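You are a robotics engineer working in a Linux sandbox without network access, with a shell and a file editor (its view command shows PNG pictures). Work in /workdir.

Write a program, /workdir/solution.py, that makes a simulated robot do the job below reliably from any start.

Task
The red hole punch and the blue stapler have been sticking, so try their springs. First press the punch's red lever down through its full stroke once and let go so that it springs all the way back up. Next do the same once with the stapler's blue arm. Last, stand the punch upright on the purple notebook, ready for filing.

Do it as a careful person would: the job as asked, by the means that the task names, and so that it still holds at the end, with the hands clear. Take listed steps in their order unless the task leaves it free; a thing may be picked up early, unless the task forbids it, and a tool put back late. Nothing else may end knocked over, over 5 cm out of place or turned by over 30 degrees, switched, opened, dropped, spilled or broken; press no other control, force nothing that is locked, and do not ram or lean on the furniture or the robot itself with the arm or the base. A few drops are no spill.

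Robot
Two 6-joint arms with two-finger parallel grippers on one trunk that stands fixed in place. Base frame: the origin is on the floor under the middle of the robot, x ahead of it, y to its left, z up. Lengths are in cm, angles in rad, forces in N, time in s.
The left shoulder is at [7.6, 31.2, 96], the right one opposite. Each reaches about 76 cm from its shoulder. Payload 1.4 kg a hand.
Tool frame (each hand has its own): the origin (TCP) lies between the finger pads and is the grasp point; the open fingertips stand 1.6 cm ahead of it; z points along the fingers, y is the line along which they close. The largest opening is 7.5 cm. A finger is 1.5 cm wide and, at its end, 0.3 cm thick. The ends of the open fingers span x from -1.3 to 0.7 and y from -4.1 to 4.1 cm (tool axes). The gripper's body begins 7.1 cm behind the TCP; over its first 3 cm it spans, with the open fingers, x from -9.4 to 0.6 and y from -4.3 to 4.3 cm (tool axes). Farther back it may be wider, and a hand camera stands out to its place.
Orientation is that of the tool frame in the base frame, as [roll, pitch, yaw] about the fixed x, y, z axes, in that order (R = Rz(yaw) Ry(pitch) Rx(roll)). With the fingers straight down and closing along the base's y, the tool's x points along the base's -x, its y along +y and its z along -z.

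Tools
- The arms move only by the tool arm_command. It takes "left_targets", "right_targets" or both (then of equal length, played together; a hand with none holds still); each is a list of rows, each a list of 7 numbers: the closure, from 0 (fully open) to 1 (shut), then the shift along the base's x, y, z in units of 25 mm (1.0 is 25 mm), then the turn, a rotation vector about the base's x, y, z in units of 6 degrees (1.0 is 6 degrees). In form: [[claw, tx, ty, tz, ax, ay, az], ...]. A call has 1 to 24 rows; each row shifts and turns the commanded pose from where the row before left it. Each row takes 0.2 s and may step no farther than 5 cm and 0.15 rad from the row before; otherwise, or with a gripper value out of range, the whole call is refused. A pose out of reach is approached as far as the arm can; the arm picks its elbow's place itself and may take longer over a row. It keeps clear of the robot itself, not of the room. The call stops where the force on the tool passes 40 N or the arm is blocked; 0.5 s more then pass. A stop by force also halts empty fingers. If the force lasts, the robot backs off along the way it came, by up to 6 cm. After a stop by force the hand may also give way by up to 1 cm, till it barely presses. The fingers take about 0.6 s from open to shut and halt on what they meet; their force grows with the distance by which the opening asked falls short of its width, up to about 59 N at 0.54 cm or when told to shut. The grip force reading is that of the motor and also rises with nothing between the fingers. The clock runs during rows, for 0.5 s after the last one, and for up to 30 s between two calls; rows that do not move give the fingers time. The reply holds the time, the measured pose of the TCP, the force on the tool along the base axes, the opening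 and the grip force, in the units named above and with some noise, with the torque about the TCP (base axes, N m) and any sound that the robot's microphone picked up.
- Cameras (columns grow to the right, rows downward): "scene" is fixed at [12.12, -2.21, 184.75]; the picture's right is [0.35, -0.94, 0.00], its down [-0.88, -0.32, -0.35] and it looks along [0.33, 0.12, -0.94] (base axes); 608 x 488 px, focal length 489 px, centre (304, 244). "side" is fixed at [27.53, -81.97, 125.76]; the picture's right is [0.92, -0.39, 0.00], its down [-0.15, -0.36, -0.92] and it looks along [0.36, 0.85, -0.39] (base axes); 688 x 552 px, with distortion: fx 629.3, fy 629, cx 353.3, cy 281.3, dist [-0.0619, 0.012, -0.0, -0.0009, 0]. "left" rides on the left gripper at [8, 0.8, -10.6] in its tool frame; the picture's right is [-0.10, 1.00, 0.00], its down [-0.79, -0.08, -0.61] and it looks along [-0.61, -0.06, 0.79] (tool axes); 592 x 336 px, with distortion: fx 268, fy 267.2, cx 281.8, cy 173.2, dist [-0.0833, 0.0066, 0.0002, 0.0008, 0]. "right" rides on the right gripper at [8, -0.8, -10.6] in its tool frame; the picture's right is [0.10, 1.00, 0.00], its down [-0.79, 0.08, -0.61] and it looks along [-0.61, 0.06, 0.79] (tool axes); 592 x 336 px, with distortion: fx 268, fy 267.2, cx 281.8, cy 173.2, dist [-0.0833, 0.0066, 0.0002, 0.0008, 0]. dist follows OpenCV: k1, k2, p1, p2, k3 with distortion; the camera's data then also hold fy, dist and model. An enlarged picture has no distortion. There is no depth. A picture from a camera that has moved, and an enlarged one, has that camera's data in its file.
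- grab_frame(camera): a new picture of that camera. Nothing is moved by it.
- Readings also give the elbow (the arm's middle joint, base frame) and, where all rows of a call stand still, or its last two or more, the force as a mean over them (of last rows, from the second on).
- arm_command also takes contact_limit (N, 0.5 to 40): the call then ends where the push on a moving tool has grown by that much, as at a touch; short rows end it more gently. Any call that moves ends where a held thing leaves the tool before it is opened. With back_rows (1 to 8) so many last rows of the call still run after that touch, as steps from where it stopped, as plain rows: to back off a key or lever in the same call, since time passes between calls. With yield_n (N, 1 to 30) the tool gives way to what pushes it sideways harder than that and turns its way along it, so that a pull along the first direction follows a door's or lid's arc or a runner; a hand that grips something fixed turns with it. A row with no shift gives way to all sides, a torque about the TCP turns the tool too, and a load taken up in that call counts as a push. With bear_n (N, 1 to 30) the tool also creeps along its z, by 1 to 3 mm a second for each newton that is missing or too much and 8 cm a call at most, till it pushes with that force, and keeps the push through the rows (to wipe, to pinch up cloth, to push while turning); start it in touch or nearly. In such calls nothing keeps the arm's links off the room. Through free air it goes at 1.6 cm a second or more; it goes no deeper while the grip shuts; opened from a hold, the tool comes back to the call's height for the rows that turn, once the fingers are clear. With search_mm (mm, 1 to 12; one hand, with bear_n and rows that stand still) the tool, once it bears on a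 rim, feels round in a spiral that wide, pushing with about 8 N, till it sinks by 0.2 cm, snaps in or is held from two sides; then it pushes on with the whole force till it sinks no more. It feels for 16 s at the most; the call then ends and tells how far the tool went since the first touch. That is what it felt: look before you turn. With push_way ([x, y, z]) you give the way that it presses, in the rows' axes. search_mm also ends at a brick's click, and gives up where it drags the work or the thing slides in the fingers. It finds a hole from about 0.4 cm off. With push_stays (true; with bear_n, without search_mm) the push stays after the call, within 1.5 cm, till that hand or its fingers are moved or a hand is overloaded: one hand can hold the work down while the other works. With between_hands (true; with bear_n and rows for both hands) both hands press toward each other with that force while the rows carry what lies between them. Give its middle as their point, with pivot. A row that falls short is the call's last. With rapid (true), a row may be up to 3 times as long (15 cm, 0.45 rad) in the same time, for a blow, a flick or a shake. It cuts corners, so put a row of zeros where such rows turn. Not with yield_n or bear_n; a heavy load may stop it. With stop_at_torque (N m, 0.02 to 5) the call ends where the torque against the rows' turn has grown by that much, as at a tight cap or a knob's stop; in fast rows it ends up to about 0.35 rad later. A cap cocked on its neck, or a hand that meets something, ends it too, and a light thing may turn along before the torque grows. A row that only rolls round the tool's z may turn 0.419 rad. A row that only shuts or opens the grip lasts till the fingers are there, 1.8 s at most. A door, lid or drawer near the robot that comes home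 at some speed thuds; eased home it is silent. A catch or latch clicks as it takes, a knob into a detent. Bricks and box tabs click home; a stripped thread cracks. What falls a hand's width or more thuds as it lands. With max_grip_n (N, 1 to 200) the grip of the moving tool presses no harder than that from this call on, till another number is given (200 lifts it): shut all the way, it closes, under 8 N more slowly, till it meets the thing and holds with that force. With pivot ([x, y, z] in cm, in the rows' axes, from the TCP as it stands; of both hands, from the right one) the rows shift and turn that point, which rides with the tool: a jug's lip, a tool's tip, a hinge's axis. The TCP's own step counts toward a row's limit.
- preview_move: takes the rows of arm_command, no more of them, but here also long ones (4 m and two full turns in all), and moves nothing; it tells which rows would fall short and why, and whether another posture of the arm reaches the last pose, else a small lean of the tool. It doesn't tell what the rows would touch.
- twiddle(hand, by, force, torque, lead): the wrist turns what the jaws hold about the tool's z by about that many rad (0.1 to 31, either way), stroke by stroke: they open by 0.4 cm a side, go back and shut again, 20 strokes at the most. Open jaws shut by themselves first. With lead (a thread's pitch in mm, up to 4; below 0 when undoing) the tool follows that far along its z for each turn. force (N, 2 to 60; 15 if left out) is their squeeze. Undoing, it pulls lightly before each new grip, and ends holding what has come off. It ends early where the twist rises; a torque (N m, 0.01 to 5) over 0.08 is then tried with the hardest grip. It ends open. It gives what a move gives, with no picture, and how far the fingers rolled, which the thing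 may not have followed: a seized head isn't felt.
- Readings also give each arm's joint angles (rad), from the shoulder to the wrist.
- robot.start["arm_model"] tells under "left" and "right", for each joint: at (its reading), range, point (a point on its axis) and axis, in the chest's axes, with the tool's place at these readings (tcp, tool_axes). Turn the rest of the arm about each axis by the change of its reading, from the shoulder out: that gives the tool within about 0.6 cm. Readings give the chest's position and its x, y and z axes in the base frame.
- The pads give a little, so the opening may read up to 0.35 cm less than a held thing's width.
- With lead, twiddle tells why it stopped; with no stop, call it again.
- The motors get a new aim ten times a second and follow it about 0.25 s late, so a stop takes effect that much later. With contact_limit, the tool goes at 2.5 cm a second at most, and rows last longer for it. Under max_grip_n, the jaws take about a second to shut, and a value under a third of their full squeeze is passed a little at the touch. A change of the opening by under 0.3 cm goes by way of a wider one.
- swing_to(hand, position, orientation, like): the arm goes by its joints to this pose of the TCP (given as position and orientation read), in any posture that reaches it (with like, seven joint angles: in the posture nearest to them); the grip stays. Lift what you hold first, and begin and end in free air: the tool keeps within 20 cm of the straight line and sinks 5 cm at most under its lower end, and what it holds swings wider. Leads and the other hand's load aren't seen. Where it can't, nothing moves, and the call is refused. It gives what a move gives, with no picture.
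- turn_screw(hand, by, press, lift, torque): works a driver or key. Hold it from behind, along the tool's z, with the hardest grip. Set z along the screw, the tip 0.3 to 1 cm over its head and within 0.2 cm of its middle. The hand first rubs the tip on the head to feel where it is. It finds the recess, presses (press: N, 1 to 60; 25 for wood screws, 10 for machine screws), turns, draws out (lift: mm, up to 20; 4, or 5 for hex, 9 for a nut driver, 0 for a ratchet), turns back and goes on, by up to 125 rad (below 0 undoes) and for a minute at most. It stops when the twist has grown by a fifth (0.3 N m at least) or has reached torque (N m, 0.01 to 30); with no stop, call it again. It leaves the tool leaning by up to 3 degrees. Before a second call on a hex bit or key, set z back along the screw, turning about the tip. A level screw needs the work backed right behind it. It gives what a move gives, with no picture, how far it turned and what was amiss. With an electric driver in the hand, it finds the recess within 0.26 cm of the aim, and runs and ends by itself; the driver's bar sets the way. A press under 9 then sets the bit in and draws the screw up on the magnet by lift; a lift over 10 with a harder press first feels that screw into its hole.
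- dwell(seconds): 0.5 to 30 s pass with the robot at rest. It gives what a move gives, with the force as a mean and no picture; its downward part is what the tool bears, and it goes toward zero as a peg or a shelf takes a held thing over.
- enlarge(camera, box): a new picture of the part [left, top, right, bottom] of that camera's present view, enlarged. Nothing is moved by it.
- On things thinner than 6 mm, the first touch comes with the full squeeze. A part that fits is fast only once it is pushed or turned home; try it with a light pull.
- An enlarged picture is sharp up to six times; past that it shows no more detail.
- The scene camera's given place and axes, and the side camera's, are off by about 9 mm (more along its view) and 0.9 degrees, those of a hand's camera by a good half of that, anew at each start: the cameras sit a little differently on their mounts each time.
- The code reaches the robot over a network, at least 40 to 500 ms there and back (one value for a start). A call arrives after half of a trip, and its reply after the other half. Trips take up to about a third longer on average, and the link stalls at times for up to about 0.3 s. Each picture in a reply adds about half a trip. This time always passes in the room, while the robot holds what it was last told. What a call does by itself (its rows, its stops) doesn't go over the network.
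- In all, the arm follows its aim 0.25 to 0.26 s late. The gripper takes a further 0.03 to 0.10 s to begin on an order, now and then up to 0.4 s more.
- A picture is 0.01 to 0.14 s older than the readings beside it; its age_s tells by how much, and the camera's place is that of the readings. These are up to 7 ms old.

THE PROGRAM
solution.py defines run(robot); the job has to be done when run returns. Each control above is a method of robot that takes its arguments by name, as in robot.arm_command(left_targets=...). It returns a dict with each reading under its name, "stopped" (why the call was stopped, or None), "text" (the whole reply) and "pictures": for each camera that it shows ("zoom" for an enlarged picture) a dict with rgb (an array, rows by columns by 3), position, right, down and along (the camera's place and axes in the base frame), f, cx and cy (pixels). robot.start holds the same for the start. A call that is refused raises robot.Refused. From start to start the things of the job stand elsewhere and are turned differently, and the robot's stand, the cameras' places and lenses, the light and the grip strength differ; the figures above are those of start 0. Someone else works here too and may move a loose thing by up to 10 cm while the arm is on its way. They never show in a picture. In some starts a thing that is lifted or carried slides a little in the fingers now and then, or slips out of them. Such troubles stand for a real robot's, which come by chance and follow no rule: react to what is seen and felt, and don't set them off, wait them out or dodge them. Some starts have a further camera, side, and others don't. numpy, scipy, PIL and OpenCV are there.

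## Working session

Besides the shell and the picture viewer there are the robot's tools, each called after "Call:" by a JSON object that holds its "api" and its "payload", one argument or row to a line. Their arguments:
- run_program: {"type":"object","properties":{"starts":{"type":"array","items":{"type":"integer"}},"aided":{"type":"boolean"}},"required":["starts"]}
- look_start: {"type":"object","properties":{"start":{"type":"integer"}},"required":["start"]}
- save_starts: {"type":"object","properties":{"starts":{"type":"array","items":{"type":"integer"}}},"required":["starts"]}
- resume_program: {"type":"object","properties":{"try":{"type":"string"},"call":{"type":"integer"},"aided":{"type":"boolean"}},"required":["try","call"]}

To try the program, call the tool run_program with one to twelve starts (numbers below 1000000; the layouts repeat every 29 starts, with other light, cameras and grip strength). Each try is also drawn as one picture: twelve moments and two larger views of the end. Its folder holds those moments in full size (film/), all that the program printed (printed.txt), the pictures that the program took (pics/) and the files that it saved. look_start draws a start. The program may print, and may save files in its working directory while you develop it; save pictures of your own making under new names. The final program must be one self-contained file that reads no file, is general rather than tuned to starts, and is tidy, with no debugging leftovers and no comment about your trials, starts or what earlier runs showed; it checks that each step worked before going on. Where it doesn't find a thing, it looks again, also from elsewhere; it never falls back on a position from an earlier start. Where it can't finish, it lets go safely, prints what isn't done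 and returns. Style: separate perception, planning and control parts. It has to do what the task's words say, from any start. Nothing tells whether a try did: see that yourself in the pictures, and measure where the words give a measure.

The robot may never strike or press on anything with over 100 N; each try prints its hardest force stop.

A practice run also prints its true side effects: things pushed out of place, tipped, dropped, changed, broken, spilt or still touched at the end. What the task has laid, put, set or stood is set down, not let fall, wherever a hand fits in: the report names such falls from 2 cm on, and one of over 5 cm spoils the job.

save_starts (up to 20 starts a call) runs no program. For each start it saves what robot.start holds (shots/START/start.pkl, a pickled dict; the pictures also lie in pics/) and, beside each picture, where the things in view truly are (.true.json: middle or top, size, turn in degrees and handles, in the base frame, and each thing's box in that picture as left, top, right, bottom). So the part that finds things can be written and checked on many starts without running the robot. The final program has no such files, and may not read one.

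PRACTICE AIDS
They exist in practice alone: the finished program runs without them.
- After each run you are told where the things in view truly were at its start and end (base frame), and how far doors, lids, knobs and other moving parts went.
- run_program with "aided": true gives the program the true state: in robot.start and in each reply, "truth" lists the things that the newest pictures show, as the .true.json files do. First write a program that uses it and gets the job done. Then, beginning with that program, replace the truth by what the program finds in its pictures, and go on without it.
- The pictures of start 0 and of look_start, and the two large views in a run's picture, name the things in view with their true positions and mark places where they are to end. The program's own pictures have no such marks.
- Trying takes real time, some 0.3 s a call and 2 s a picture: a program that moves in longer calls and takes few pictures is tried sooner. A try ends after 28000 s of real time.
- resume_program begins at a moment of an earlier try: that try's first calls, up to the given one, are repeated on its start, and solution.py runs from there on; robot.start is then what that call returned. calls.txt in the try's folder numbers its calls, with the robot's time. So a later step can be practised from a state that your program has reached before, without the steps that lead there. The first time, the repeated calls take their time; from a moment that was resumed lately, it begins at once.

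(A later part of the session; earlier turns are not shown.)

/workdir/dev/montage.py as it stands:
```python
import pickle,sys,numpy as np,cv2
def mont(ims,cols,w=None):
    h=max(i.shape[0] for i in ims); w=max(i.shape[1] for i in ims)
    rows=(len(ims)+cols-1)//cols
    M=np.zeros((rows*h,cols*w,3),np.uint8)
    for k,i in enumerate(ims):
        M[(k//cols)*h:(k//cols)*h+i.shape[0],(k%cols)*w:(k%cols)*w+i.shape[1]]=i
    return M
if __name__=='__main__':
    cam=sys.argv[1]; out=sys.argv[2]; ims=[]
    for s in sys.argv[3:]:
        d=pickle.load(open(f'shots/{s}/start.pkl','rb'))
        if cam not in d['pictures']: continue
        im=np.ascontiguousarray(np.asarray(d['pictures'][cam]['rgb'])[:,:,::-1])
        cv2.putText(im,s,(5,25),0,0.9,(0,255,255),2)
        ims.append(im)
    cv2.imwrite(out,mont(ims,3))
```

Call:
{"api": "run_program", "payload": {
  "starts": [1,9],
  "aided": true
}}

```text
start 1: the program ran to its end; ended at 1 s after 4 calls; force stops 0; side effects: none; picture: runs/002_start1/film.png
truly, at the start (base frame, cm): hole punch lever middle [62.8, 20.5, 85.8], turned to -0.0 degrees (shut 0.0, open 16.0); stapler arm middle [59.1, 10.0, 84.1], turned to -0.0 degrees (shut 0.0, open 9.0); hole punch middle [62.6, 21.5, 81.9], turned 10.0 degrees; notebook middle [60.7, -21.8, 80.6], turned 174.0 degrees; sponge middle [58.7, -40.0, 81.6]; mug middle [60.7, -3.0, 84.7], turned 150.0 degrees; spray bottle middle [76.7, -38.0, 93.5], turned -90.0 degrees; stapler middle [59.0, 10.0, 81.6], turned 0.0 degrees; spray bottle trigger middle [76.7, -34.3, 102.5], turned to -0.0 degrees (shut 0.0, open 20.0); tumbler middle [78.7, -10.0, 84.6], turned 0.0 degrees
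truly, at the end (base frame, cm): hole punch lever middle [62.8, 20.5, 85.8], turned to -0.0 degrees (shut 0.0, open 16.0); stapler arm middle [59.1, 10.0, 84.1], turned to -0.0 degrees (shut 0.0, open 9.0); hole punch middle [62.6, 21.5, 81.9], turned 10.0 degrees; notebook middle [60.7, -21.8, 80.6], turned 174.0 degrees; sponge middle [58.7, -40.0, 81.6]; mug middle [60.7, -3.0, 84.7], turned 150.0 degrees; spray bottle middle [76.7, -38.0, 93.5], turned -90.0 degrees; stapler middle [59.0, 10.0, 81.6], turned 0.0 degrees; spray bottle trigger middle [76.7, -34.3, 102.5], turned to -0.0 degrees (shut 0.0, open 20.0); tumbler middle [78.7, -10.0, 84.6], turned 0.0 degrees
truly, parts that move: hole punch lever turns from 0 (shut) to 16 (open) degrees: -0 at the start, -0 to -0 on the way, -0 at the end; stapler arm turns from 0 (shut) to 9 (open) degrees: -0 at the start, -0 to -0 on the way, -0 at the end; spray bottle trigger turns from 0 (shut) to 20 (open) degrees: -0 at the start, -0 to -0 on the way, -0 at the end
: [0.0, -1.0, 0.0], 'pivot': [64.9, 10.0, 82.4], 'now': -0.0, 'shut_open': [0.0, 9.0]}, {'name': 'hole punch', 'centre': [62.6, 21.5, 81.9], 'size': [11.5, 10.5, 3.8], 'yaw': 10.0, 'tilt': 0, 'foot_top_z': [80.0, 83.8]}, {'name': 'notebook', 'centre': [60.7, -21.8, 80.6], 'size': [15.5, 21.0, 1.3], 'yaw': 174.0, 'tilt': 0, 'foot_top_z': [80.0, 81.3]}, {'name': 'sponge', 'centre': [58.7, -40.0, 81.6], 'corners': [[60.9, -35.1, 80.3], [55.0, -36.1, 80.3], [56.5, -44.9, 81.7], [62.4, -43.9, 80.3]], 'top_z': 83.2}, {'name': 'mug', 'centre': [60.7, -3.0, 84.7], 'size': [11.6, 7.8, 9.5], 'yaw': 150.0, 'tilt': 0, 'foot_top_z': [80.0, 89.5], 'handles': [[56.1, -0.3, 85.5]]}, {'name': 'spray bottle', 'centre': [76.7, -38.0, 93.5], 'size': [11.1, 5.8, 27.0],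 'yaw': -90.0, 'tilt': 0, 'foot_top_z': [80.0, 107.0]}, {'name': 'stapler', 'centre': [59.0, 10.0, 81.6], 'size': [15.0, 3.8, 3.2], 'yaw': 0.0, 'tilt': 0, 'foot_top_z': [80.0, 83.2]}, {'name': 'spray bottle trigger', 'centre': [76.7, -34.3, 102.5], 'handles': [[76.7, -33.6, 102.0]], 'moves': 'turns', 'axis': [-1.0, 0.0, 0.0], 'pivot': [76.7, -34.7, 104.8], 'now': -0.0, 'shut_open': [0.0, 20.0]}, {'name': 'tumbler', 'centre': [78.7, -10.0, 84.6], 'size': [8.0, 7.8, 9.2], 'yaw': 0.0, 'tilt': 0, 'foot_top_z': [80.0, 89.2]}]
4.21 times; it has an f, cx and cy of its own
{'position': array([ 68.83,  23.2 , 175.46]), 'right': array([-0.7668,  0.6419,  0.    ]), 'down': array([ 0.6078,  0.7261, -0.3216]), 'along': array([-0.2064, -0.2466, -0.9469]), 'f': 2168.1, 'cx': 215.7, 'cy': -353.4, 'age_s': 0.074, 'rgb': (488, 608, 3)}
4.40 times; it has an f, cx and cy of its own
{'position': array([ 68.83,  23.2 , 175.46]), 'right': array([-0.7668,  0.6419,  0.    ]), 'down': array([ 0.6078,  0.7261, -0.3216]), 'along': array([-0.2064, -0.2466, -0.9469]), 'f': 2265.7, 'cx': 332.6, 'cy': -101.1, 'age_s': 0.07, 'rgb': (488, 608, 3)}
2.87 times; it has an f, cx and cy of its own
{'position': array([ 10.83,  68.62, 117.64]), 'right': array([-0.828 , -0.5607,  0.    ]), 'down': array([-0.1418,  0.2093, -0.9675]), 'along': array([ 0.5425, -0.8011, -0.2528]), 'f': 1997.4, 'cx': 790.9, 'cy': -157.4, 'age_s': 0.094, 'rgb': (548, 688, 3)}
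3.19 times; it has an f, cx and cy of its own
{'position': array([ 10.83,  68.62, 117.64]), 'right': array([-0.828 , -0.5607,  0.    ]), 'down': array([-0.1418,  0.2093, -0.9675]), 'along': array([ 0.5425, -0.8011, -0.2528]), 'f': 2217.8, 'cx': 539.3, 'cy': -114.1, 'age_s': 0.033, 'rgb': (548, 688, 3)}

start 9: the program ran to its end; ended at 1 s after 4 calls; force stops 0; side effects: none; picture: runs/002_start9/film.png
truly, at the start (base frame, cm): hole punch lever middle [60.0, 26.5, 85.8], turned to -0.0 degrees (shut 0.0, open 16.0); stapler arm middle [64.1, 15.0, 84.1], turned to -0.0 degrees (shut 0.0, open 9.0); hole punch middle [60.9, 27.0, 81.9], turned -59.0 degrees; notebook middle [59.7, -18.8, 80.6], turned -83.0 degrees; sponge middle [63.7, -35.0, 81.6]; mug middle [65.7, 2.0, 84.7], turned 150.0 degrees; spray bottle middle [81.7, -33.0, 93.5], turned -90.0 degrees; spray bottle trigger middle [81.7, -29.3, 102.5], turned to -0.0 degrees (shut 0.0, open 20.0)
truly, at the end (base frame, cm): hole punch lever middle [60.0, 26.5, 85.8], turned to -0.0 degrees (shut 0.0, open 16.0); stapler arm middle [64.1, 15.0, 84.1], turned to -0.0 degrees (shut 0.0, open 9.0); hole punch middle [60.9, 27.0, 81.9], turned -59.0 degrees; notebook middle [59.7, -18.8, 80.6], turned -83.0 degrees; sponge middle [63.7, -35.0, 81.6]; mug middle [65.7, 2.0, 84.7], turned 150.0 degrees; spray bottle middle [81.7, -33.0, 93.5], turned -90.0 degrees; spray bottle trigger middle [81.7, -29.3, 102.5], turned to -0.0 degrees (shut 0.0, open 20.0)
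truly, parts that move: hole punch lever turns from 0 (shut) to 16 (open) degrees: -0 at the start, -0 to -0 on the way, -0 at the end; stapler arm turns from 0 (shut) to 9 (open) degrees: -0 at the start, -0 to -0 on the way, -0 at the end; spray bottle trigger turns from 0 (shut) to 20 (open) degrees: -0 at the start, -0 to -0 on the way, -0 at the end
5, 85.8], 'handles': [[57.8, 25.1, 87.2]], 'moves': 'turns', 'axis': [0.52, -0.85, 0.0], 'pivot': [63.4, 28.5, 83.4], 'now': -0.0, 'shut_open': [0.0, 16.0]}, {'name': 'stapler arm', 'centre': [64.1, 15.0, 84.1], 'handles': [[60.0, 15.0, 85.6]], 'moves': 'turns', 'axis': [0.0, -1.0, 0.0], 'pivot': [69.9, 15.0, 82.4], 'now': -0.0, 'shut_open': [0.0, 9.0]}, {'name': 'hole punch', 'centre': [60.9, 27.0, 81.9], 'size': [11.5, 10.5, 3.8], 'yaw': -59.0, 'tilt': 0, 'foot_top_z': [80.0, 83.8]}, {'name': 'notebook', 'centre': [59.7, -18.8, 80.6], 'size': [15.5, 21.0, 1.3], 'yaw': -83.0, 'tilt': 0, 'foot_top_z': [80.0, 81.3]}, {'name': 'sponge', 'centre': [63.7, -35.0, 81.6], 'corners': [[65.9, -30.1, 80.3], [60.0, -31.1, 80.3], [61.5, -39.9, 81.7], [67.4, -38.9, 80.3]], 'top_z': 83.2}, {'name': 'mug', 'centre': [65.7, 2.0, 84.7], 'size': [11.6, 7.8, 9.5], 'yaw': 150.0, 'tilt': 0, 'foot_top_z': [80.0, 89.5], 'handles': [[61.1, 4.7, 85.5]]}, {'name': 'spray bottle', 'centre': [81.7, -33.0, 93.5], 'size': [11.1, 5.8, 27.0], 'yaw': -90.0, 'tilt': 0, 'foot_top_z': [80.0, 107.0]}, {'name': 'spray bottle trigger', 'centre': [81.7, -29.3, 102.5], 'handles': [[81.7, -28.6, 102.0]], 'moves': 'turns', 'axis': [-1.0, 0.0, 0.0], 'pivot': [81.7, -29.7, 104.8], 'now': -0.0, 'shut_open': [0.0, 20.0]}]
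4.24 times; it has an f, cx and cy of its own
{'position': array([ 69.48,   1.09, 186.19]), 'right': array([0.1934, 0.9811, 0.    ]), 'down': array([ 0.9402, -0.1853, -0.2857]), 'along': array([-0.2803,  0.0553, -0.9583]), 'f': 2493.9, 'cx': -273.1, 'cy': -157.0, 'age_s': 0.096, 'rgb': (488, 608, 3)}
4.17 times; it has an f, cx and cy of its own
{'position': array([ 69.48,   1.09, 186.19]), 'right': array([0.1934, 0.9811, 0.    ]), 'down': array([ 0.9402, -0.1853, -0.2857]), 'along': array([-0.2803,  0.0553, -0.9583]), 'f': 2451.3, 'cx': -0.5, 'cy': -283.6, 'age_s': 0.078, 'rgb': (488, 608, 3)}
5.05 times; it has an f, cx and cy of its own
{'position': array([ 56.19, -74.69, 129.84]), 'right': array([0.9951, 0.0993, 0.    ]), 'down': array([ 0.0441, -0.4419, -0.896 ]), 'along': array([-0.0889,  0.8915, -0.4441]), 'f': 3012.5, 'cx': -57.9, 'cy': 361.7, 'age_s': 0.096, 'rgb': (548, 688, 3)}
4.58 times; it has an f, cx and cy of its own
{'position': array([ 56.19, -74.69, 129.84]), 'right': array([0.9951, 0.0993, 0.    ]), 'down': array([ 0.0441, -0.4419, -0.896 ]), 'along': array([-0.0889,  0.8915, -0.4441]), 'f': 2729.1, 'cx': -112.3, 'cy': 203.7, 'age_s': 0.051, 'rgb': (548, 688, 3)}
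```

```bash
cd /workdir; ls -R runs/002_start1 | head -40; cat runs/002_start1/calls.txt; cat > dev/m.py <<'E'
import sys,cv2
sys.path.insert(0,'/workdir/dev')
from montage import mont
out=sys.argv[1]; cols=int(sys.argv[2]); sc=float(sys.argv[3])
ims=[]
for f in sys.argv[4:]:
    im=cv2.imread(f)
    im=cv2.resize(im,None,fx=sc,fy=sc,interpolation=cv2.INTER_AREA if sc<1 else cv2.INTER_CUBIC)
    im=(255*(im/255.)**0.7).astype('uint8')
    cv2.putText(im,f.split('/')[-1][:-4],(3,14),0,0.5,(0,255,255),1)
    ims.append(im)
cv2.imwrite(out,mont(ims,cols))
E
python3 dev/m.py dev/m1.png 4 0.7 runs/002_start1/pics/*zoom*.png runs/002_start9/pics/*zoom*.png
```

```text
runs/002_start1:
calls.txt
film
film.png
pics
printed.txt
solution.py

runs/002_start1/film:
00_0s.png
01_0s.png
02_0s.png
03_0s.png
04_0s.png
05_0s.png
06_1s.png
07_1s.png
08_1s.png
09_1s.png
10_1s.png
11_1s.png

runs/002_start1/pics:
000_left.json
000_left.png
000_right.json
000_right.png
000_scene.json
000_scene.png
000_side.json
000_side.png
001_zoom.json
001_zoom.png
002_zoom.json
002_zoom.png
003_zoom.json
003_zoom.png
004_zoom.json
004_zoom.png
1 0.1 s enlarge
2 0.2 s enlarge
3 0.4 s enlarge
4 0.5 s enlarge
```

View /workdir/dev/m1.png

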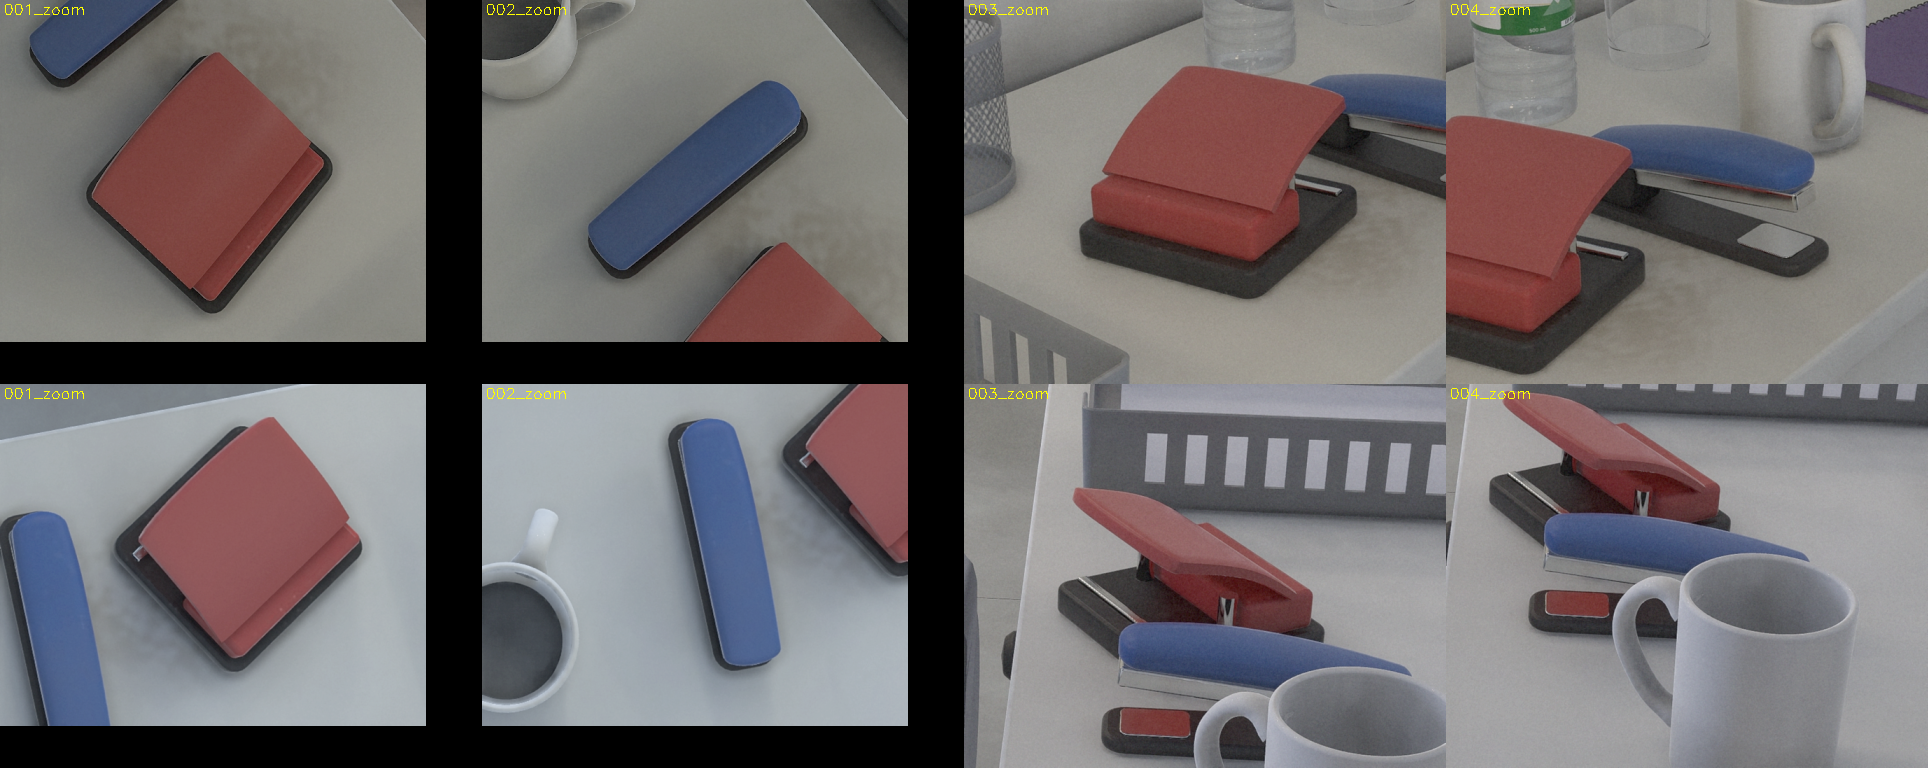

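```bash
cd /workdir; cat > solution.py <<'E'
import numpy as np, pickle
def run(robot):
    s=robot.start
    T={t['name']:t for t in s['truth']}
    out=[]
    for cam in ('scene','side'):
        if cam not in s['pictures']: continue
        p=s['pictures'][cam]
        for name in ('hole punch','stapler arm'):
            c=np.array(T[name]['centre'])+[0,0,1.5 if name=='hole punch' else -1]
            d=c-p['position']; z=d@p['along']
            u=p['cx']+p['f']*(d@p['right'])/z; v=p['cy']+p['f']*(d@p['down'])/z
            h=p['f']*9.5/z
            try:
                r=robot.enlarge(camera=cam,box=[int(u-h),int(v-h*.8),int(u+h),int(v+h*.8)])
                out.append((cam,name,r['pictures']['zoom']))
            except robot.Refused as e: print(e)
    pickle.dump((T,out),open('zooms.pkl','wb'))
E
```

```text
(no output)
```

Call:
{"api": "run_program", "payload": {
  "starts": [0,3,6,8,13,14],
  "aided": true
}}

```text
start 0: the program ran to its end; ended at 1 s after 4 calls; force stops 0; side effects: none; picture: runs/003_start0/film.png
truly, at the start (base frame, cm): hole punch lever middle [55.7, 20.6, 85.8], turned to -0.0 degrees (shut 0.0, open 16.0); stapler arm middle [59.1, 5.0, 84.1], turned to -0.0 degrees (shut 0.0, open 9.0); hole punch middle [56.6, 20.1, 81.9], turned -120.0 degrees; notebook middle [63.3, -27.9, 80.6], turned 0.0 degrees; mug middle [60.7, -8.0, 84.7], turned 150.0 degrees
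truly, at the end (base frame, cm): hole punch lever middle [55.7, 20.6, 85.8], turned to -0.0 degrees (shut 0.0, open 16.0); stapler arm middle [59.1, 5.0, 84.1], turned to -0.0 degrees (shut 0.0, open 9.0); hole punch middle [56.6, 20.1, 81.9], turned -120.0 degrees; notebook middle [63.3, -27.9, 80.6], turned 0.0 degrees; mug middle [60.7, -8.0, 84.7], turned 150.0 degrees
truly, parts that move: hole punch lever turns from 0 (shut) to 16 (open) degrees: -0 at the start, -0 to -0 on the way, -0 at the end; stapler arm turns from 0 (shut) to 9 (open) degrees: -0 at the start, -0 to -0 on the way, -0 at the end

start 3: the program ran to its end; ended at 1 s after 4 calls; force stops 0; side effects: none; picture: runs/003_start3/film.png
truly, at the start (base frame, cm): hole punch lever middle [52.8, 27.8, 85.8], turned to -0.0 degrees (shut 0.0, open 16.0); stapler arm middle [59.1, 10.0, 84.1], turned to -0.0 degrees (shut 0.0, open 9.0); hole punch middle [53.4, 26.9, 81.9], turned -147.0 degrees; notebook middle [57.3, -21.0, 80.6], turned 101.0 degrees; sponge middle [58.7, -40.0, 81.6]; mug middle [60.7, -3.0, 84.7], turned 150.0 degrees; spray bottle middle [76.7, -38.0, 93.5], turned -90.0 degrees; tumbler middle [78.7, -10.0, 84.6], turned 0.0 degrees
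truly, at the end (base frame, cm): hole punch lever middle [52.8, 27.8, 85.8], turned to -0.0 degrees (shut 0.0, open 16.0); stapler arm middle [59.1, 10.0, 84.1], turned to -0.0 degrees (shut 0.0, open 9.0); hole punch middle [53.4, 26.9, 81.9], turned -147.0 degrees; notebook middle [57.3, -21.0, 80.6], turned 101.0 degrees; sponge middle [58.7, -40.0, 81.6]; mug middle [60.7, -3.0, 84.7], turned 150.0 degrees; spray bottle middle [76.7, -38.0, 93.5], turned -90.0 degrees; tumbler middle [78.7, -10.0, 84.6], turned 0.0 degrees
truly, parts that move: hole punch lever turns from 0 (shut) to 16 (open) degrees: -0 at the start, -0 to -0 on the way, -0 at the end; stapler arm turns from 0 (shut) to 9 (open) degrees: -0 at the start, -0 to -0 on the way, -0 at the end

start 6: the program ran to its end; ended at 3 s after 4 calls; force stops 0; side effects: none; picture: runs/003_start6/film.png
truly, at the start (base frame, cm): hole punch lever middle [52.0, 18.6, 85.8], turned to -0.0 degrees (shut 0.0, open 16.0); stapler arm middle [59.1, 5.0, 84.1], turned to -0.0 degrees (shut 0.0, open 9.0); hole punch middle [52.0, 19.6, 81.9], turned -1.0 degrees; notebook middle [59.6, -24.7, 80.6], turned 85.0 degrees; sponge middle [58.7, -45.0, 81.6]; mug middle [60.7, -8.0, 84.7], turned 150.0 degrees; blank sheet of paper middle [66.7, 46.0, 80.4], its own corners [[51.9, 35.5, 80.4], [81.5, 35.5, 80.4], [81.5, 56.5, 80.4], [51.9, 56.5, 80.4]], 100% lying open; paper tray middle [66.7, 46.0, 83.2], turned -90.0 degrees; stapler middle [59.0, 5.0, 81.6], turned 0.0 degrees; top sideboard drawer middle [61.1, 15.0, 63.0], slid to 0.0 (shut 0.0, open 30.8); spray bottle middle [76.7, -43.0, 93.5], turned -90.0 degrees; spray bottle trigger middle [76.7, -39.3, 102.5],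 turned to -0.0 degrees (shut 0.0, open 20.0); pencil pot middle [79.7, 22.0, 84.9], turned 0.0 degrees; tumbler middle [78.7, -15.0, 84.6], turned 0.0 degrees
truly, at the end (base frame, cm): hole punch lever middle [52.0, 18.6, 85.8], turned to -0.0 degrees (shut 0.0, open 16.0); stapler arm middle [59.1, 5.0, 84.1], turned to -0.0 degrees (shut 0.0, open 9.0); hole punch middle [52.0, 19.6, 81.9], turned -1.0 degrees; notebook middle [59.6, -24.7, 80.6], turned 85.0 degrees; sponge middle [58.7, -45.0, 81.6]; mug middle [60.7, -8.0, 84.7], turned 150.0 degrees; blank sheet of paper middle [66.7, 46.0, 80.4], its own corners [[51.9, 35.5, 80.4], [81.5, 35.5, 80.4], [81.5, 56.5, 80.4], [51.9, 56.5, 80.4]], 100% lying open; paper tray middle [66.7, 46.0, 83.2], turned -90.0 degrees; stapler middle [59.0, 5.0, 81.6], turned 0.0 degrees; top sideboard drawer middle [61.1, 15.0, 63.0], slid to 0.0 (shut 0.0, open 30.8); spray bottle middle [76.7, -43.0, 93.5], turned -90.0 degrees; spray bottle trigger middle [76.7, -39.3, 102.5], turned to -0.0 degrees (shut 0.0, open 20.0); pencil pot middle [79.7, 22.0, 84.9], turned 0.0 degrees; tumbler middle [78.7, -15.0, 84.6], turned 0.0 degrees
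truly, parts that move: hole punch lever turns from 0 (shut) to 16 (open) degrees: -0 at the start, -0 to -0 on the way, -0 at the end; stapler arm turns from 0 (shut) to 9 (open) degrees: -0 at the start, -0 to -0 on the way, -0 at the end; top sideboard drawer slides from 0 (shut) to 308 (open) mm: 0 at the start, 0 to 0 on the way, 0 at the end; spray bottle trigger turns from 0 (shut) to 20 (open) degrees: -0 at the start, -0 to -0 on the way, -0 at the end

start 8: the program ran to its end; ended at 2 s after 4 calls; force stops 0; side effects: none; picture: runs/003_start8/film.png
truly, at the start (base frame, cm): hole punch lever middle [62.5, 26.8, 85.8], turned to -0.0 degrees (shut 0.0, open 16.0); stapler arm middle [59.1, 10.0, 84.1], turned to -0.0 degrees (shut 0.0, open 9.0); hole punch middle [63.4, 27.3, 81.9], turned -61.0 degrees; notebook middle [55.2, -22.3, 80.6], turned 102.0 degrees; sponge middle [58.7, -40.0, 81.6]; mug middle [60.7, -3.0, 84.7], turned 150.0 degrees; spray bottle middle [76.7, -38.0, 93.5], turned -90.0 degrees; spray bottle trigger middle [76.7, -34.3, 102.5], turned to -0.0 degrees (shut 0.0, open 20.0); stapler middle [59.0, 10.0, 81.6], turned 0.0 degrees; tumbler middle [78.7, -10.0, 84.6], turned 0.0 degrees
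truly, at the end (base frame, cm): hole punch lever middle [62.5, 26.8, 85.8], turned to -0.0 degrees (shut 0.0, open 16.0); stapler arm middle [59.1, 10.0, 84.1], turned to -0.0 degrees (shut 0.0, open 9.0); hole punch middle [63.4, 27.3, 81.9], turned -61.0 degrees; notebook middle [55.2, -22.3, 80.6], turned 102.0 degrees; sponge middle [58.7, -40.0, 81.6]; mug middle [60.7, -3.0, 84.7], turned 150.0 degrees; spray bottle middle [76.7, -38.0, 93.5], turned -90.0 degrees; spray bottle trigger middle [76.7, -34.3, 102.5], turned to -0.0 degrees (shut 0.0, open 20.0); stapler middle [59.0, 10.0, 81.6], turned 0.0 degrees; tumbler middle [78.7, -10.0, 84.6], turned 0.0 degrees
truly, parts that move: hole punch lever turns from 0 (shut) to 16 (open) degrees: -0 at the start, -0 to -0 on the way, -0 at the end; stapler arm turns from 0 (shut) to 9 (open) degrees: -0 at the start, -0 to -0 on the way, -0 at the end; spray bottle trigger turns from 0 (shut) to 20 (open) degrees: -0 at the start, -0 to -0 on the way, -0 at the end

start 13: the program ran to its end; ended at 0 s after 4 calls; force stops 0; side effects: none; picture: runs/003_start13/film.png
truly, at the start (base frame, cm): hole punch lever middle [53.3, 20.4, 85.8], turned to -0.0 degrees (shut 0.0, open 16.0); stapler arm middle [59.1, 10.0, 84.1], turned to -0.0 degrees (shut 0.0, open 9.0); hole punch middle [54.3, 20.7, 81.9], turned -71.0 degrees; notebook middle [58.6, -19.4, 80.6], turned -87.0 degrees; sponge middle [58.7, -40.0, 81.6]; mug middle [60.7, -3.0, 84.7], turned 150.0 degrees; spray bottle middle [76.7, -38.0, 93.5], turned -90.0 degrees; spray bottle trigger middle [76.7, -34.3, 102.5], turned to -0.0 degrees (shut 0.0, open 20.0); tumbler middle [78.7, -10.0, 84.6], turned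 0.0 degrees
truly, at the end (base frame, cm): hole punch lever middle [53.3, 20.4, 85.8], turned to -0.0 degrees (shut 0.0, open 16.0); stapler arm middle [59.1, 10.0, 84.1], turned to -0.0 degrees (shut 0.0, open 9.0); hole punch middle [54.3, 20.7, 81.9], turned -71.0 degrees; notebook middle [58.6, -19.4, 80.6], turned -87.0 degrees; sponge middle [58.7, -40.0, 81.6]; mug middle [60.7, -3.0, 84.7], turned 150.0 degrees; spray bottle middle [76.7, -38.0, 93.5], turned -90.0 degrees; spray bottle trigger middle [76.7, -34.3, 102.5], turned to -0.0 degrees (shut 0.0, open 20.0); tumbler middle [78.7, -10.0, 84.6], turned 0.0 degrees
truly, parts that move: hole punch lever turns from 0 (shut) to 16 (open) degrees: -0 at the start, -0 to -0 on the way, -0 at the end; stapler arm turns from 0 (shut) to 9 (open) degrees: -0 at the start, -0 to -0 on the way, -0 at the end; spray bottle trigger turns from 0 (shut) to 20 (open) degrees: -0 at the start, -0 to -0 on the way, -0 at the end

start 14: the program ran to its end; ended at 1 s after 4 calls; force stops 0; side effects: none; picture: runs/003_start14/film.png
truly, at the start (base frame, cm): hole punch lever middle [58.0, 27.6, 85.8], turned to -0.0 degrees (shut 0.0, open 16.0); stapler arm middle [59.1, 10.0, 84.1], turned to -0.0 degrees (shut 0.0, open 9.0); hole punch middle [58.4, 28.5, 81.9], turned -24.0 degrees; notebook middle [57.9, -20.7, 80.6], turned 92.0 degrees; sponge middle [58.7, -40.0, 81.6]; mug middle [60.7, -3.0, 84.7], turned 150.0 degrees; spray bottle middle [76.7, -38.0, 93.5], turned -90.0 degrees; spray bottle trigger middle [76.7, -34.3, 102.5], turned to -0.0 degrees (shut 0.0, open 20.0); tumbler middle [78.7, -10.0, 84.6], turned 0.0 degrees
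truly, at the end (base frame, cm): hole punch lever middle [58.0, 27.6, 85.8], turned to -0.0 degrees (shut 0.0, open 16.0); stapler arm middle [59.1, 10.0, 84.1], turned to -0.0 degrees (shut 0.0, open 9.0); hole punch middle [58.4, 28.5, 81.9], turned -24.0 degrees; notebook middle [57.9, -20.7, 80.6], turned 92.0 degrees; sponge middle [58.7, -40.0, 81.6]; mug middle [60.7, -3.0, 84.7], turned 150.0 degrees; spray bottle middle [76.7, -38.0, 93.5], turned -90.0 degrees; spray bottle trigger middle [76.7, -34.3, 102.5], turned to -0.0 degrees (shut 0.0, open 20.0); tumbler middle [78.7, -10.0, 84.6], turned 0.0 degrees
truly, parts that move: hole punch lever turns from 0 (shut) to 16 (open) degrees: -0 at the start, -0 to -0 on the way, -0 at the end; stapler arm turns from 0 (shut) to 9 (open) degrees: -0 at the start, -0 to -0 on the way, -0 at the end; spray bottle trigger turns from 0 (shut) to 20 (open) degrees: -0 at the start, -0 to -0 on the way, -0 at the end
```

```bash
cd /workdir; ls runs/003_start0; python3 dev/m.py dev/m1.png 3 0.9 runs/003_start*/pics/003_zoom.png
```

```text
calls.txt
film
film.png
pics
printed.txt
solution.py
zooms.pkl
```

View /workdir/dev/m1.png

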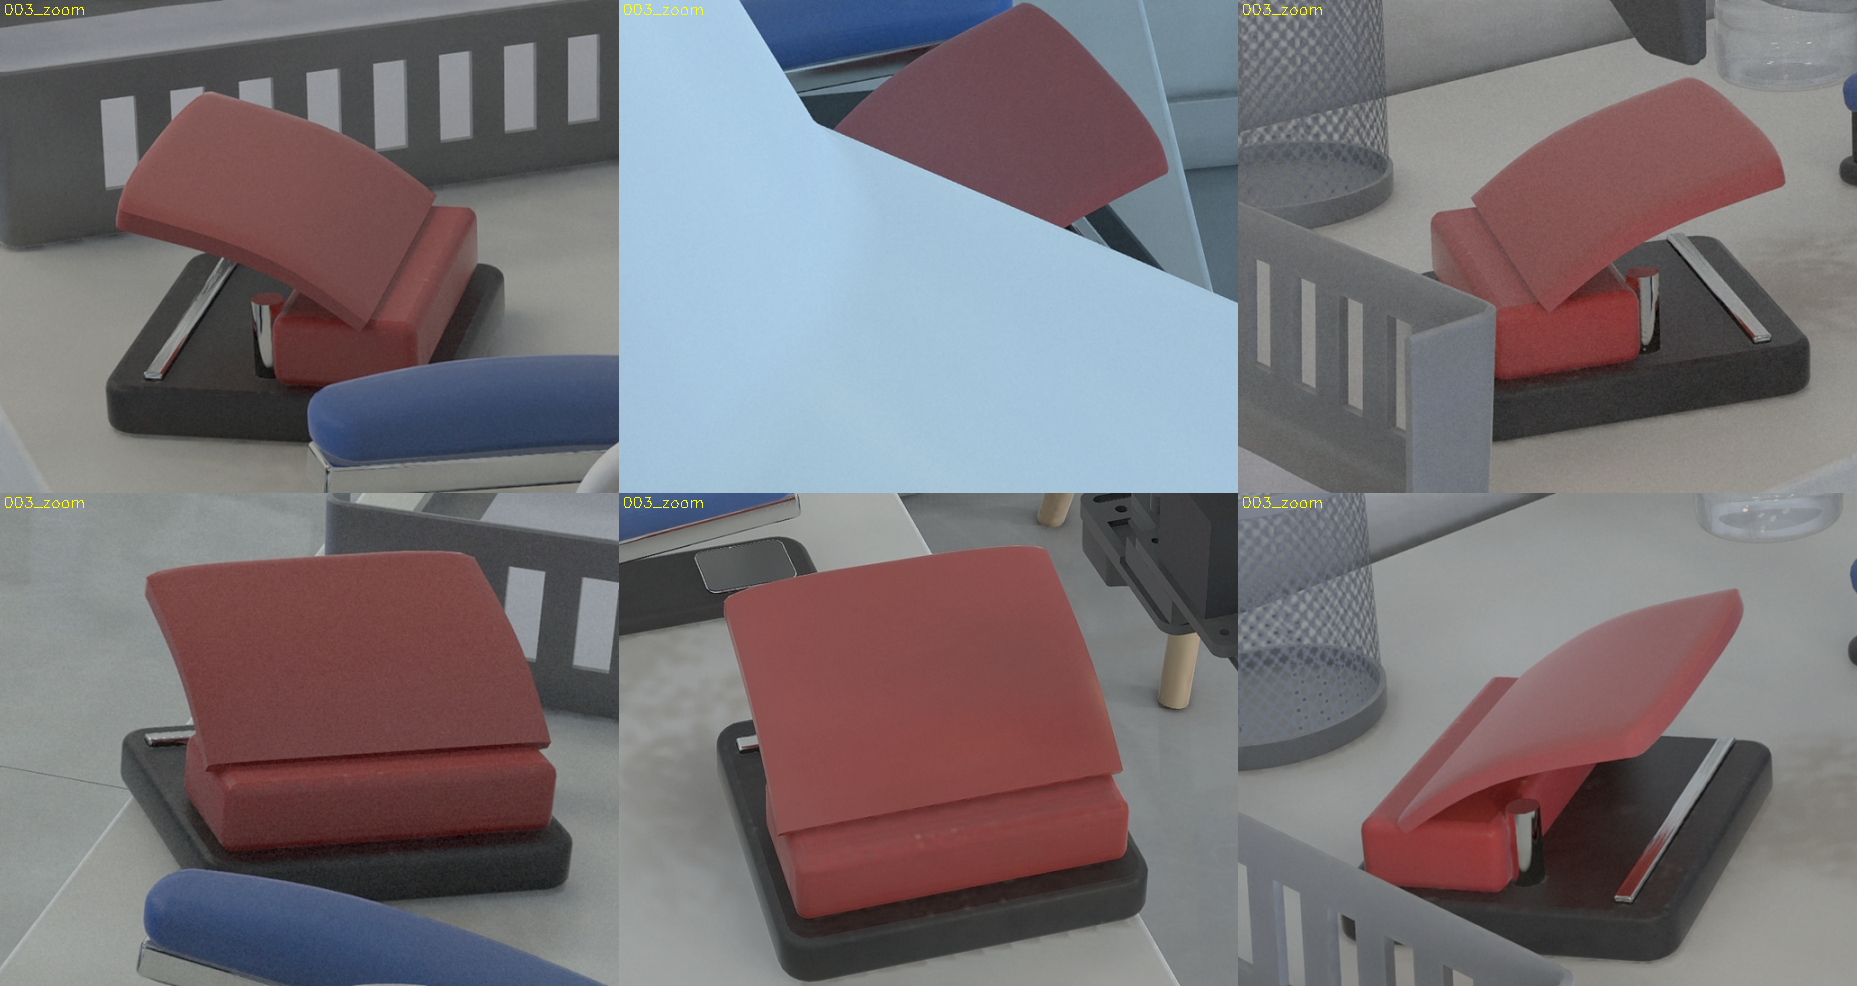

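```bash
cd /workdir; cat > dev/fitgeo.py <<'E'
import numpy as np,cv2,pickle,glob,json,sys
from scipy.optimize import least_squares
from scipy import ndimage as ndi
sys.path.insert(0,'dev')
from montage import mont
V=[]
for d in sorted(glob.glob('runs/003_start*')):
    T,out=pickle.load(open(d+'/zooms.pkl','rb'))
    for cam,name,p in out:
        if name=='hole punch': V.append((d[-2:]+cam,T,p))
for s in (1,9):
    T={t['name']:t for t in json.load(open(f'shots/{s}/pics/000_scene.true.json'))['things']}
    for k in (1,3):
        p=json.load(open(f'runs/002_start{s}/pics/00{k}_zoom.json')); p={a:np.array(b) for a,b in p.items()}
        p['rgb']=cv2.imread(f'runs/002_start{s}/pics/00{k}_zoom.png')[:,:,::-1]
        V.append((f'{s}{"scene" if k==1 else "side"}',T,p))
V=[v for v in V if v[0] not in('13side',)]
def redmask(rgb):
    f=cv2.GaussianBlur(rgb.astype(np.float32),(0,0),1.0)
    r,g,b=f[...,0],f[...,1],f[...,2]
    m=((r-np.maximum(g,b))/(r+10)>0.2)&(r>35)
    m=cv2.morphologyEx(m.astype(np.uint8),cv2.MORPH_OPEN,np.ones((7,7),np.uint8))
    n,l,st,_=cv2.connectedComponentsWithStats(m)
    return (l==1+np.argmax(st[1:,4]))
def model(q):
    bw,by0,by1,lw,yr,zr,yf,zf,sag,th,crown,taper,hb=q
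    blk=np.array([[sx*(bw-dx),y+sy*-dy,z] for sx in(-1,1) for y,sy in((by0,-1),(by1,1)) for dx,dy,z in((0,.3,hb),(.3,0,hb),(0,.3,3.5),(.3,0,3.5),(.3,.3,3.8))])
    t=np.linspace(0,1,9); d=np.array([yf-yr,zf-zr]); L=np.hypot(*d); n=np.array([d[1],-d[0]])/L
    secs=[]
    for ti in t:
        c=np.array([yr,zr])+ti*d+n*sag*4*ti*(1-ti)
        w=lw-taper*ti
        secs.append([[u*w,*(c+n*(o))] for u,o in [(-1,-th),(-1,0),(-.7,crown*.51),(-.35,crown*.88),(0,crown),(.35,crown*.88),(.7,crown*.51),(1,0),(1,-th)]])
    secs=np.array(secs)
    return [blk]+[np.vstack([secs[i],secs[i+1]]) for i in range(8)]
def proj(P,T,p,e):
    t=T['hole punch']; a=np.radians(t['yaw'])+e[2]; c,s=np.cos(a),np.sin(a)
    W=np.c_[c*P[:,0]-s*P[:,1],s*P[:,0]+c*P[:,1],P[:,2]]+[*t['centre'][:2],80]
    D=W-p['position']; z=D@p['along']+e[3]
    return np.c_[p['cx']+p['f']*(D@p['right']+e[0])/z,p['cy']+p['f']*(D@p['down']+e[1])/z]
def base(hb,r=0.9):
    return np.array([[sx*(5.75-r+r*np.cos(a)-i),sy*(5.25-r+r*np.sin(a)-i),z] for sx in(-1,1) for sy in(-1,1) for a in np.linspace(0,np.pi/2,5) for z,i in((0,.15),(.2,0),(hb-.2,0),(hb,.2))])
def sd(pts,poly):
    h=cv2.convexHull(poly.astype(np.float32),returnPoints=False)[:,0]; H=poly[h]
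    e=np.roll(H,-1,0)-H; n=np.c_[e[:,1],-e[:,0]]; n/=np.linalg.norm(n,axis=1)[:,None]+1e-9
    if ((H.mean(0)-H[0])@n[0])>0: n=-n
    return ((pts[:,None]-H)*n).sum(2).max(1)
C=[];B=[]
for nm,T,p in V:
    m=redmask(p['rgb']); c=max(cv2.findContours(m.astype(np.uint8),cv2.RETR_EXTERNAL,cv2.CHAIN_APPROX_NONE)[0],key=len)[:,0].astype(float)
    C.append(c[::8]+.5)
    g=cv2.GaussianBlur(p['rgb'].astype(np.float32),(0,0),1.2).max(2)
    dk=(g<0.5*np.percentile(g,70))|m
    dk=cv2.morphologyEx(dk.astype(np.uint8),cv2.MORPH_OPEN,np.ones((5,5),np.uint8)); n,l=cv2.connectedComponents(dk); dk=l==np.bincount(l[m]).argmax()
    c=max(cv2.findContours(dk.astype(np.uint8),cv2.RETR_EXTERNAL,cv2.CHAIN_APPROX_NONE)[0],key=len)[:,0]
    far=ndi.distance_transform_edt(~m)[c[:,1],c[:,0]]>8
    B.append(c[far][::8]+.5)
q0=np.array([5,0.3,4.4,5,3,4,-5,7.5,.4,.5,.3,0,1.6])
def res(x,sel=None):
    M=model(x[:13]); R=[]
    for i,(nm,T,p) in enumerate(V):
        e=x[13+4*i:17+4*i]
        R.append(np.min([sd(C[i],proj(P,T,p,e)) for P in M],0))
        R.append(sd(B[i],proj(base(x[12]),T,p,e)))
        R.append(e*[.3,.3,100,1])
    return np.concatenate(R)
x=np.r_[q0,np.zeros(4*len(V))]
for i,(nm,T,p) in enumerate(V):
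    P=proj(np.vstack(model(q0)),T,p,np.zeros(4)); d=(C[i].max(0)+C[i].min(0)-P.max(0)-P.min(0))/2
    x[13+4*i:15+4*i]=d/p['f']*np.linalg.norm(p['position']-T['hole punch']['centre'])
for fs in (5,1.5):
    x=least_squares(res,x,loss='cauchy',f_scale=fs,max_nfev=25,diff_step=None,x_scale=np.r_[np.ones(13),np.tile([1,1,.05,3],len(V))]).x
print(dict(zip('bw,by0,by1,lw,yr,zr,yf,zf,sag,th,crown,taper,hb'.split(','),x[:13].round(2).tolist())))
print(np.median(np.abs(res(x))))
ims=[]
for i,(nm,T,p) in enumerate(V):
    e=x[13+4*i:17+4*i]; print(nm,e.round(2))
    im=np.ascontiguousarray((255*(p['rgb'][:,:,::-1]/255.)**.7).astype(np.uint8))
    for P in model(x[:13])+[base(x[12])]:
        cv2.polylines(im,[cv2.convexHull(proj(P,T,p,e).astype(np.int32))],True,(0,255,0),1)
    ims.append(im)
cv2.imwrite('dev/m1.png',mont([ims[k] for k in (0,1,4,8,10,14)],3))
E
time python3 dev/fitgeo.py
```

```text
{'bw': 5.23, 'by0': -0.0, 'by1': 4.46, 'lw': 5.42, 'yr': 2.98, 'zr': 4.11, 'yf': -4.8, 'zf': 7.19, 'sag': 0.61, 'th': 0.48, 'crown': 0.28, 'taper': -0.05, 'hb': 1.82}
1.1675874854539006
t0scene [-1.53 -2.71 -0.01  1.48]
t0side [-0.51  0.54  0.01  2.58]
13scene [-0.12 -0.1  -0.02  2.88]
14scene [-0.34  0.86 -0.01  1.43]
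14side [ 1.19  0.57 -0.02  1.61]
t3scene [ 0.91 -1.08 -0.01  1.12]
t3side [ 1.3  -0.41  0.    0.58]
t6scene [-1.13 -0.56 -0.02  2.93]
t6side [-0.06  0.63 -0.01  0.74]
t8scene [ 0.53  1.11 -0.01  1.15]
t8side [-0.09  1.07 -0.01  1.07]
1scene [-0.13  0.54 -0.02  0.34]
1side [ 0.32 -0.38 -0.01  1.21]
9scene [ 2.21 -0.55  0.    1.29]
9side [-0.26 -0.25 -0.01  3.39]
real	0m45.260s
user	0m47.862s
sys	0m0.272s
```

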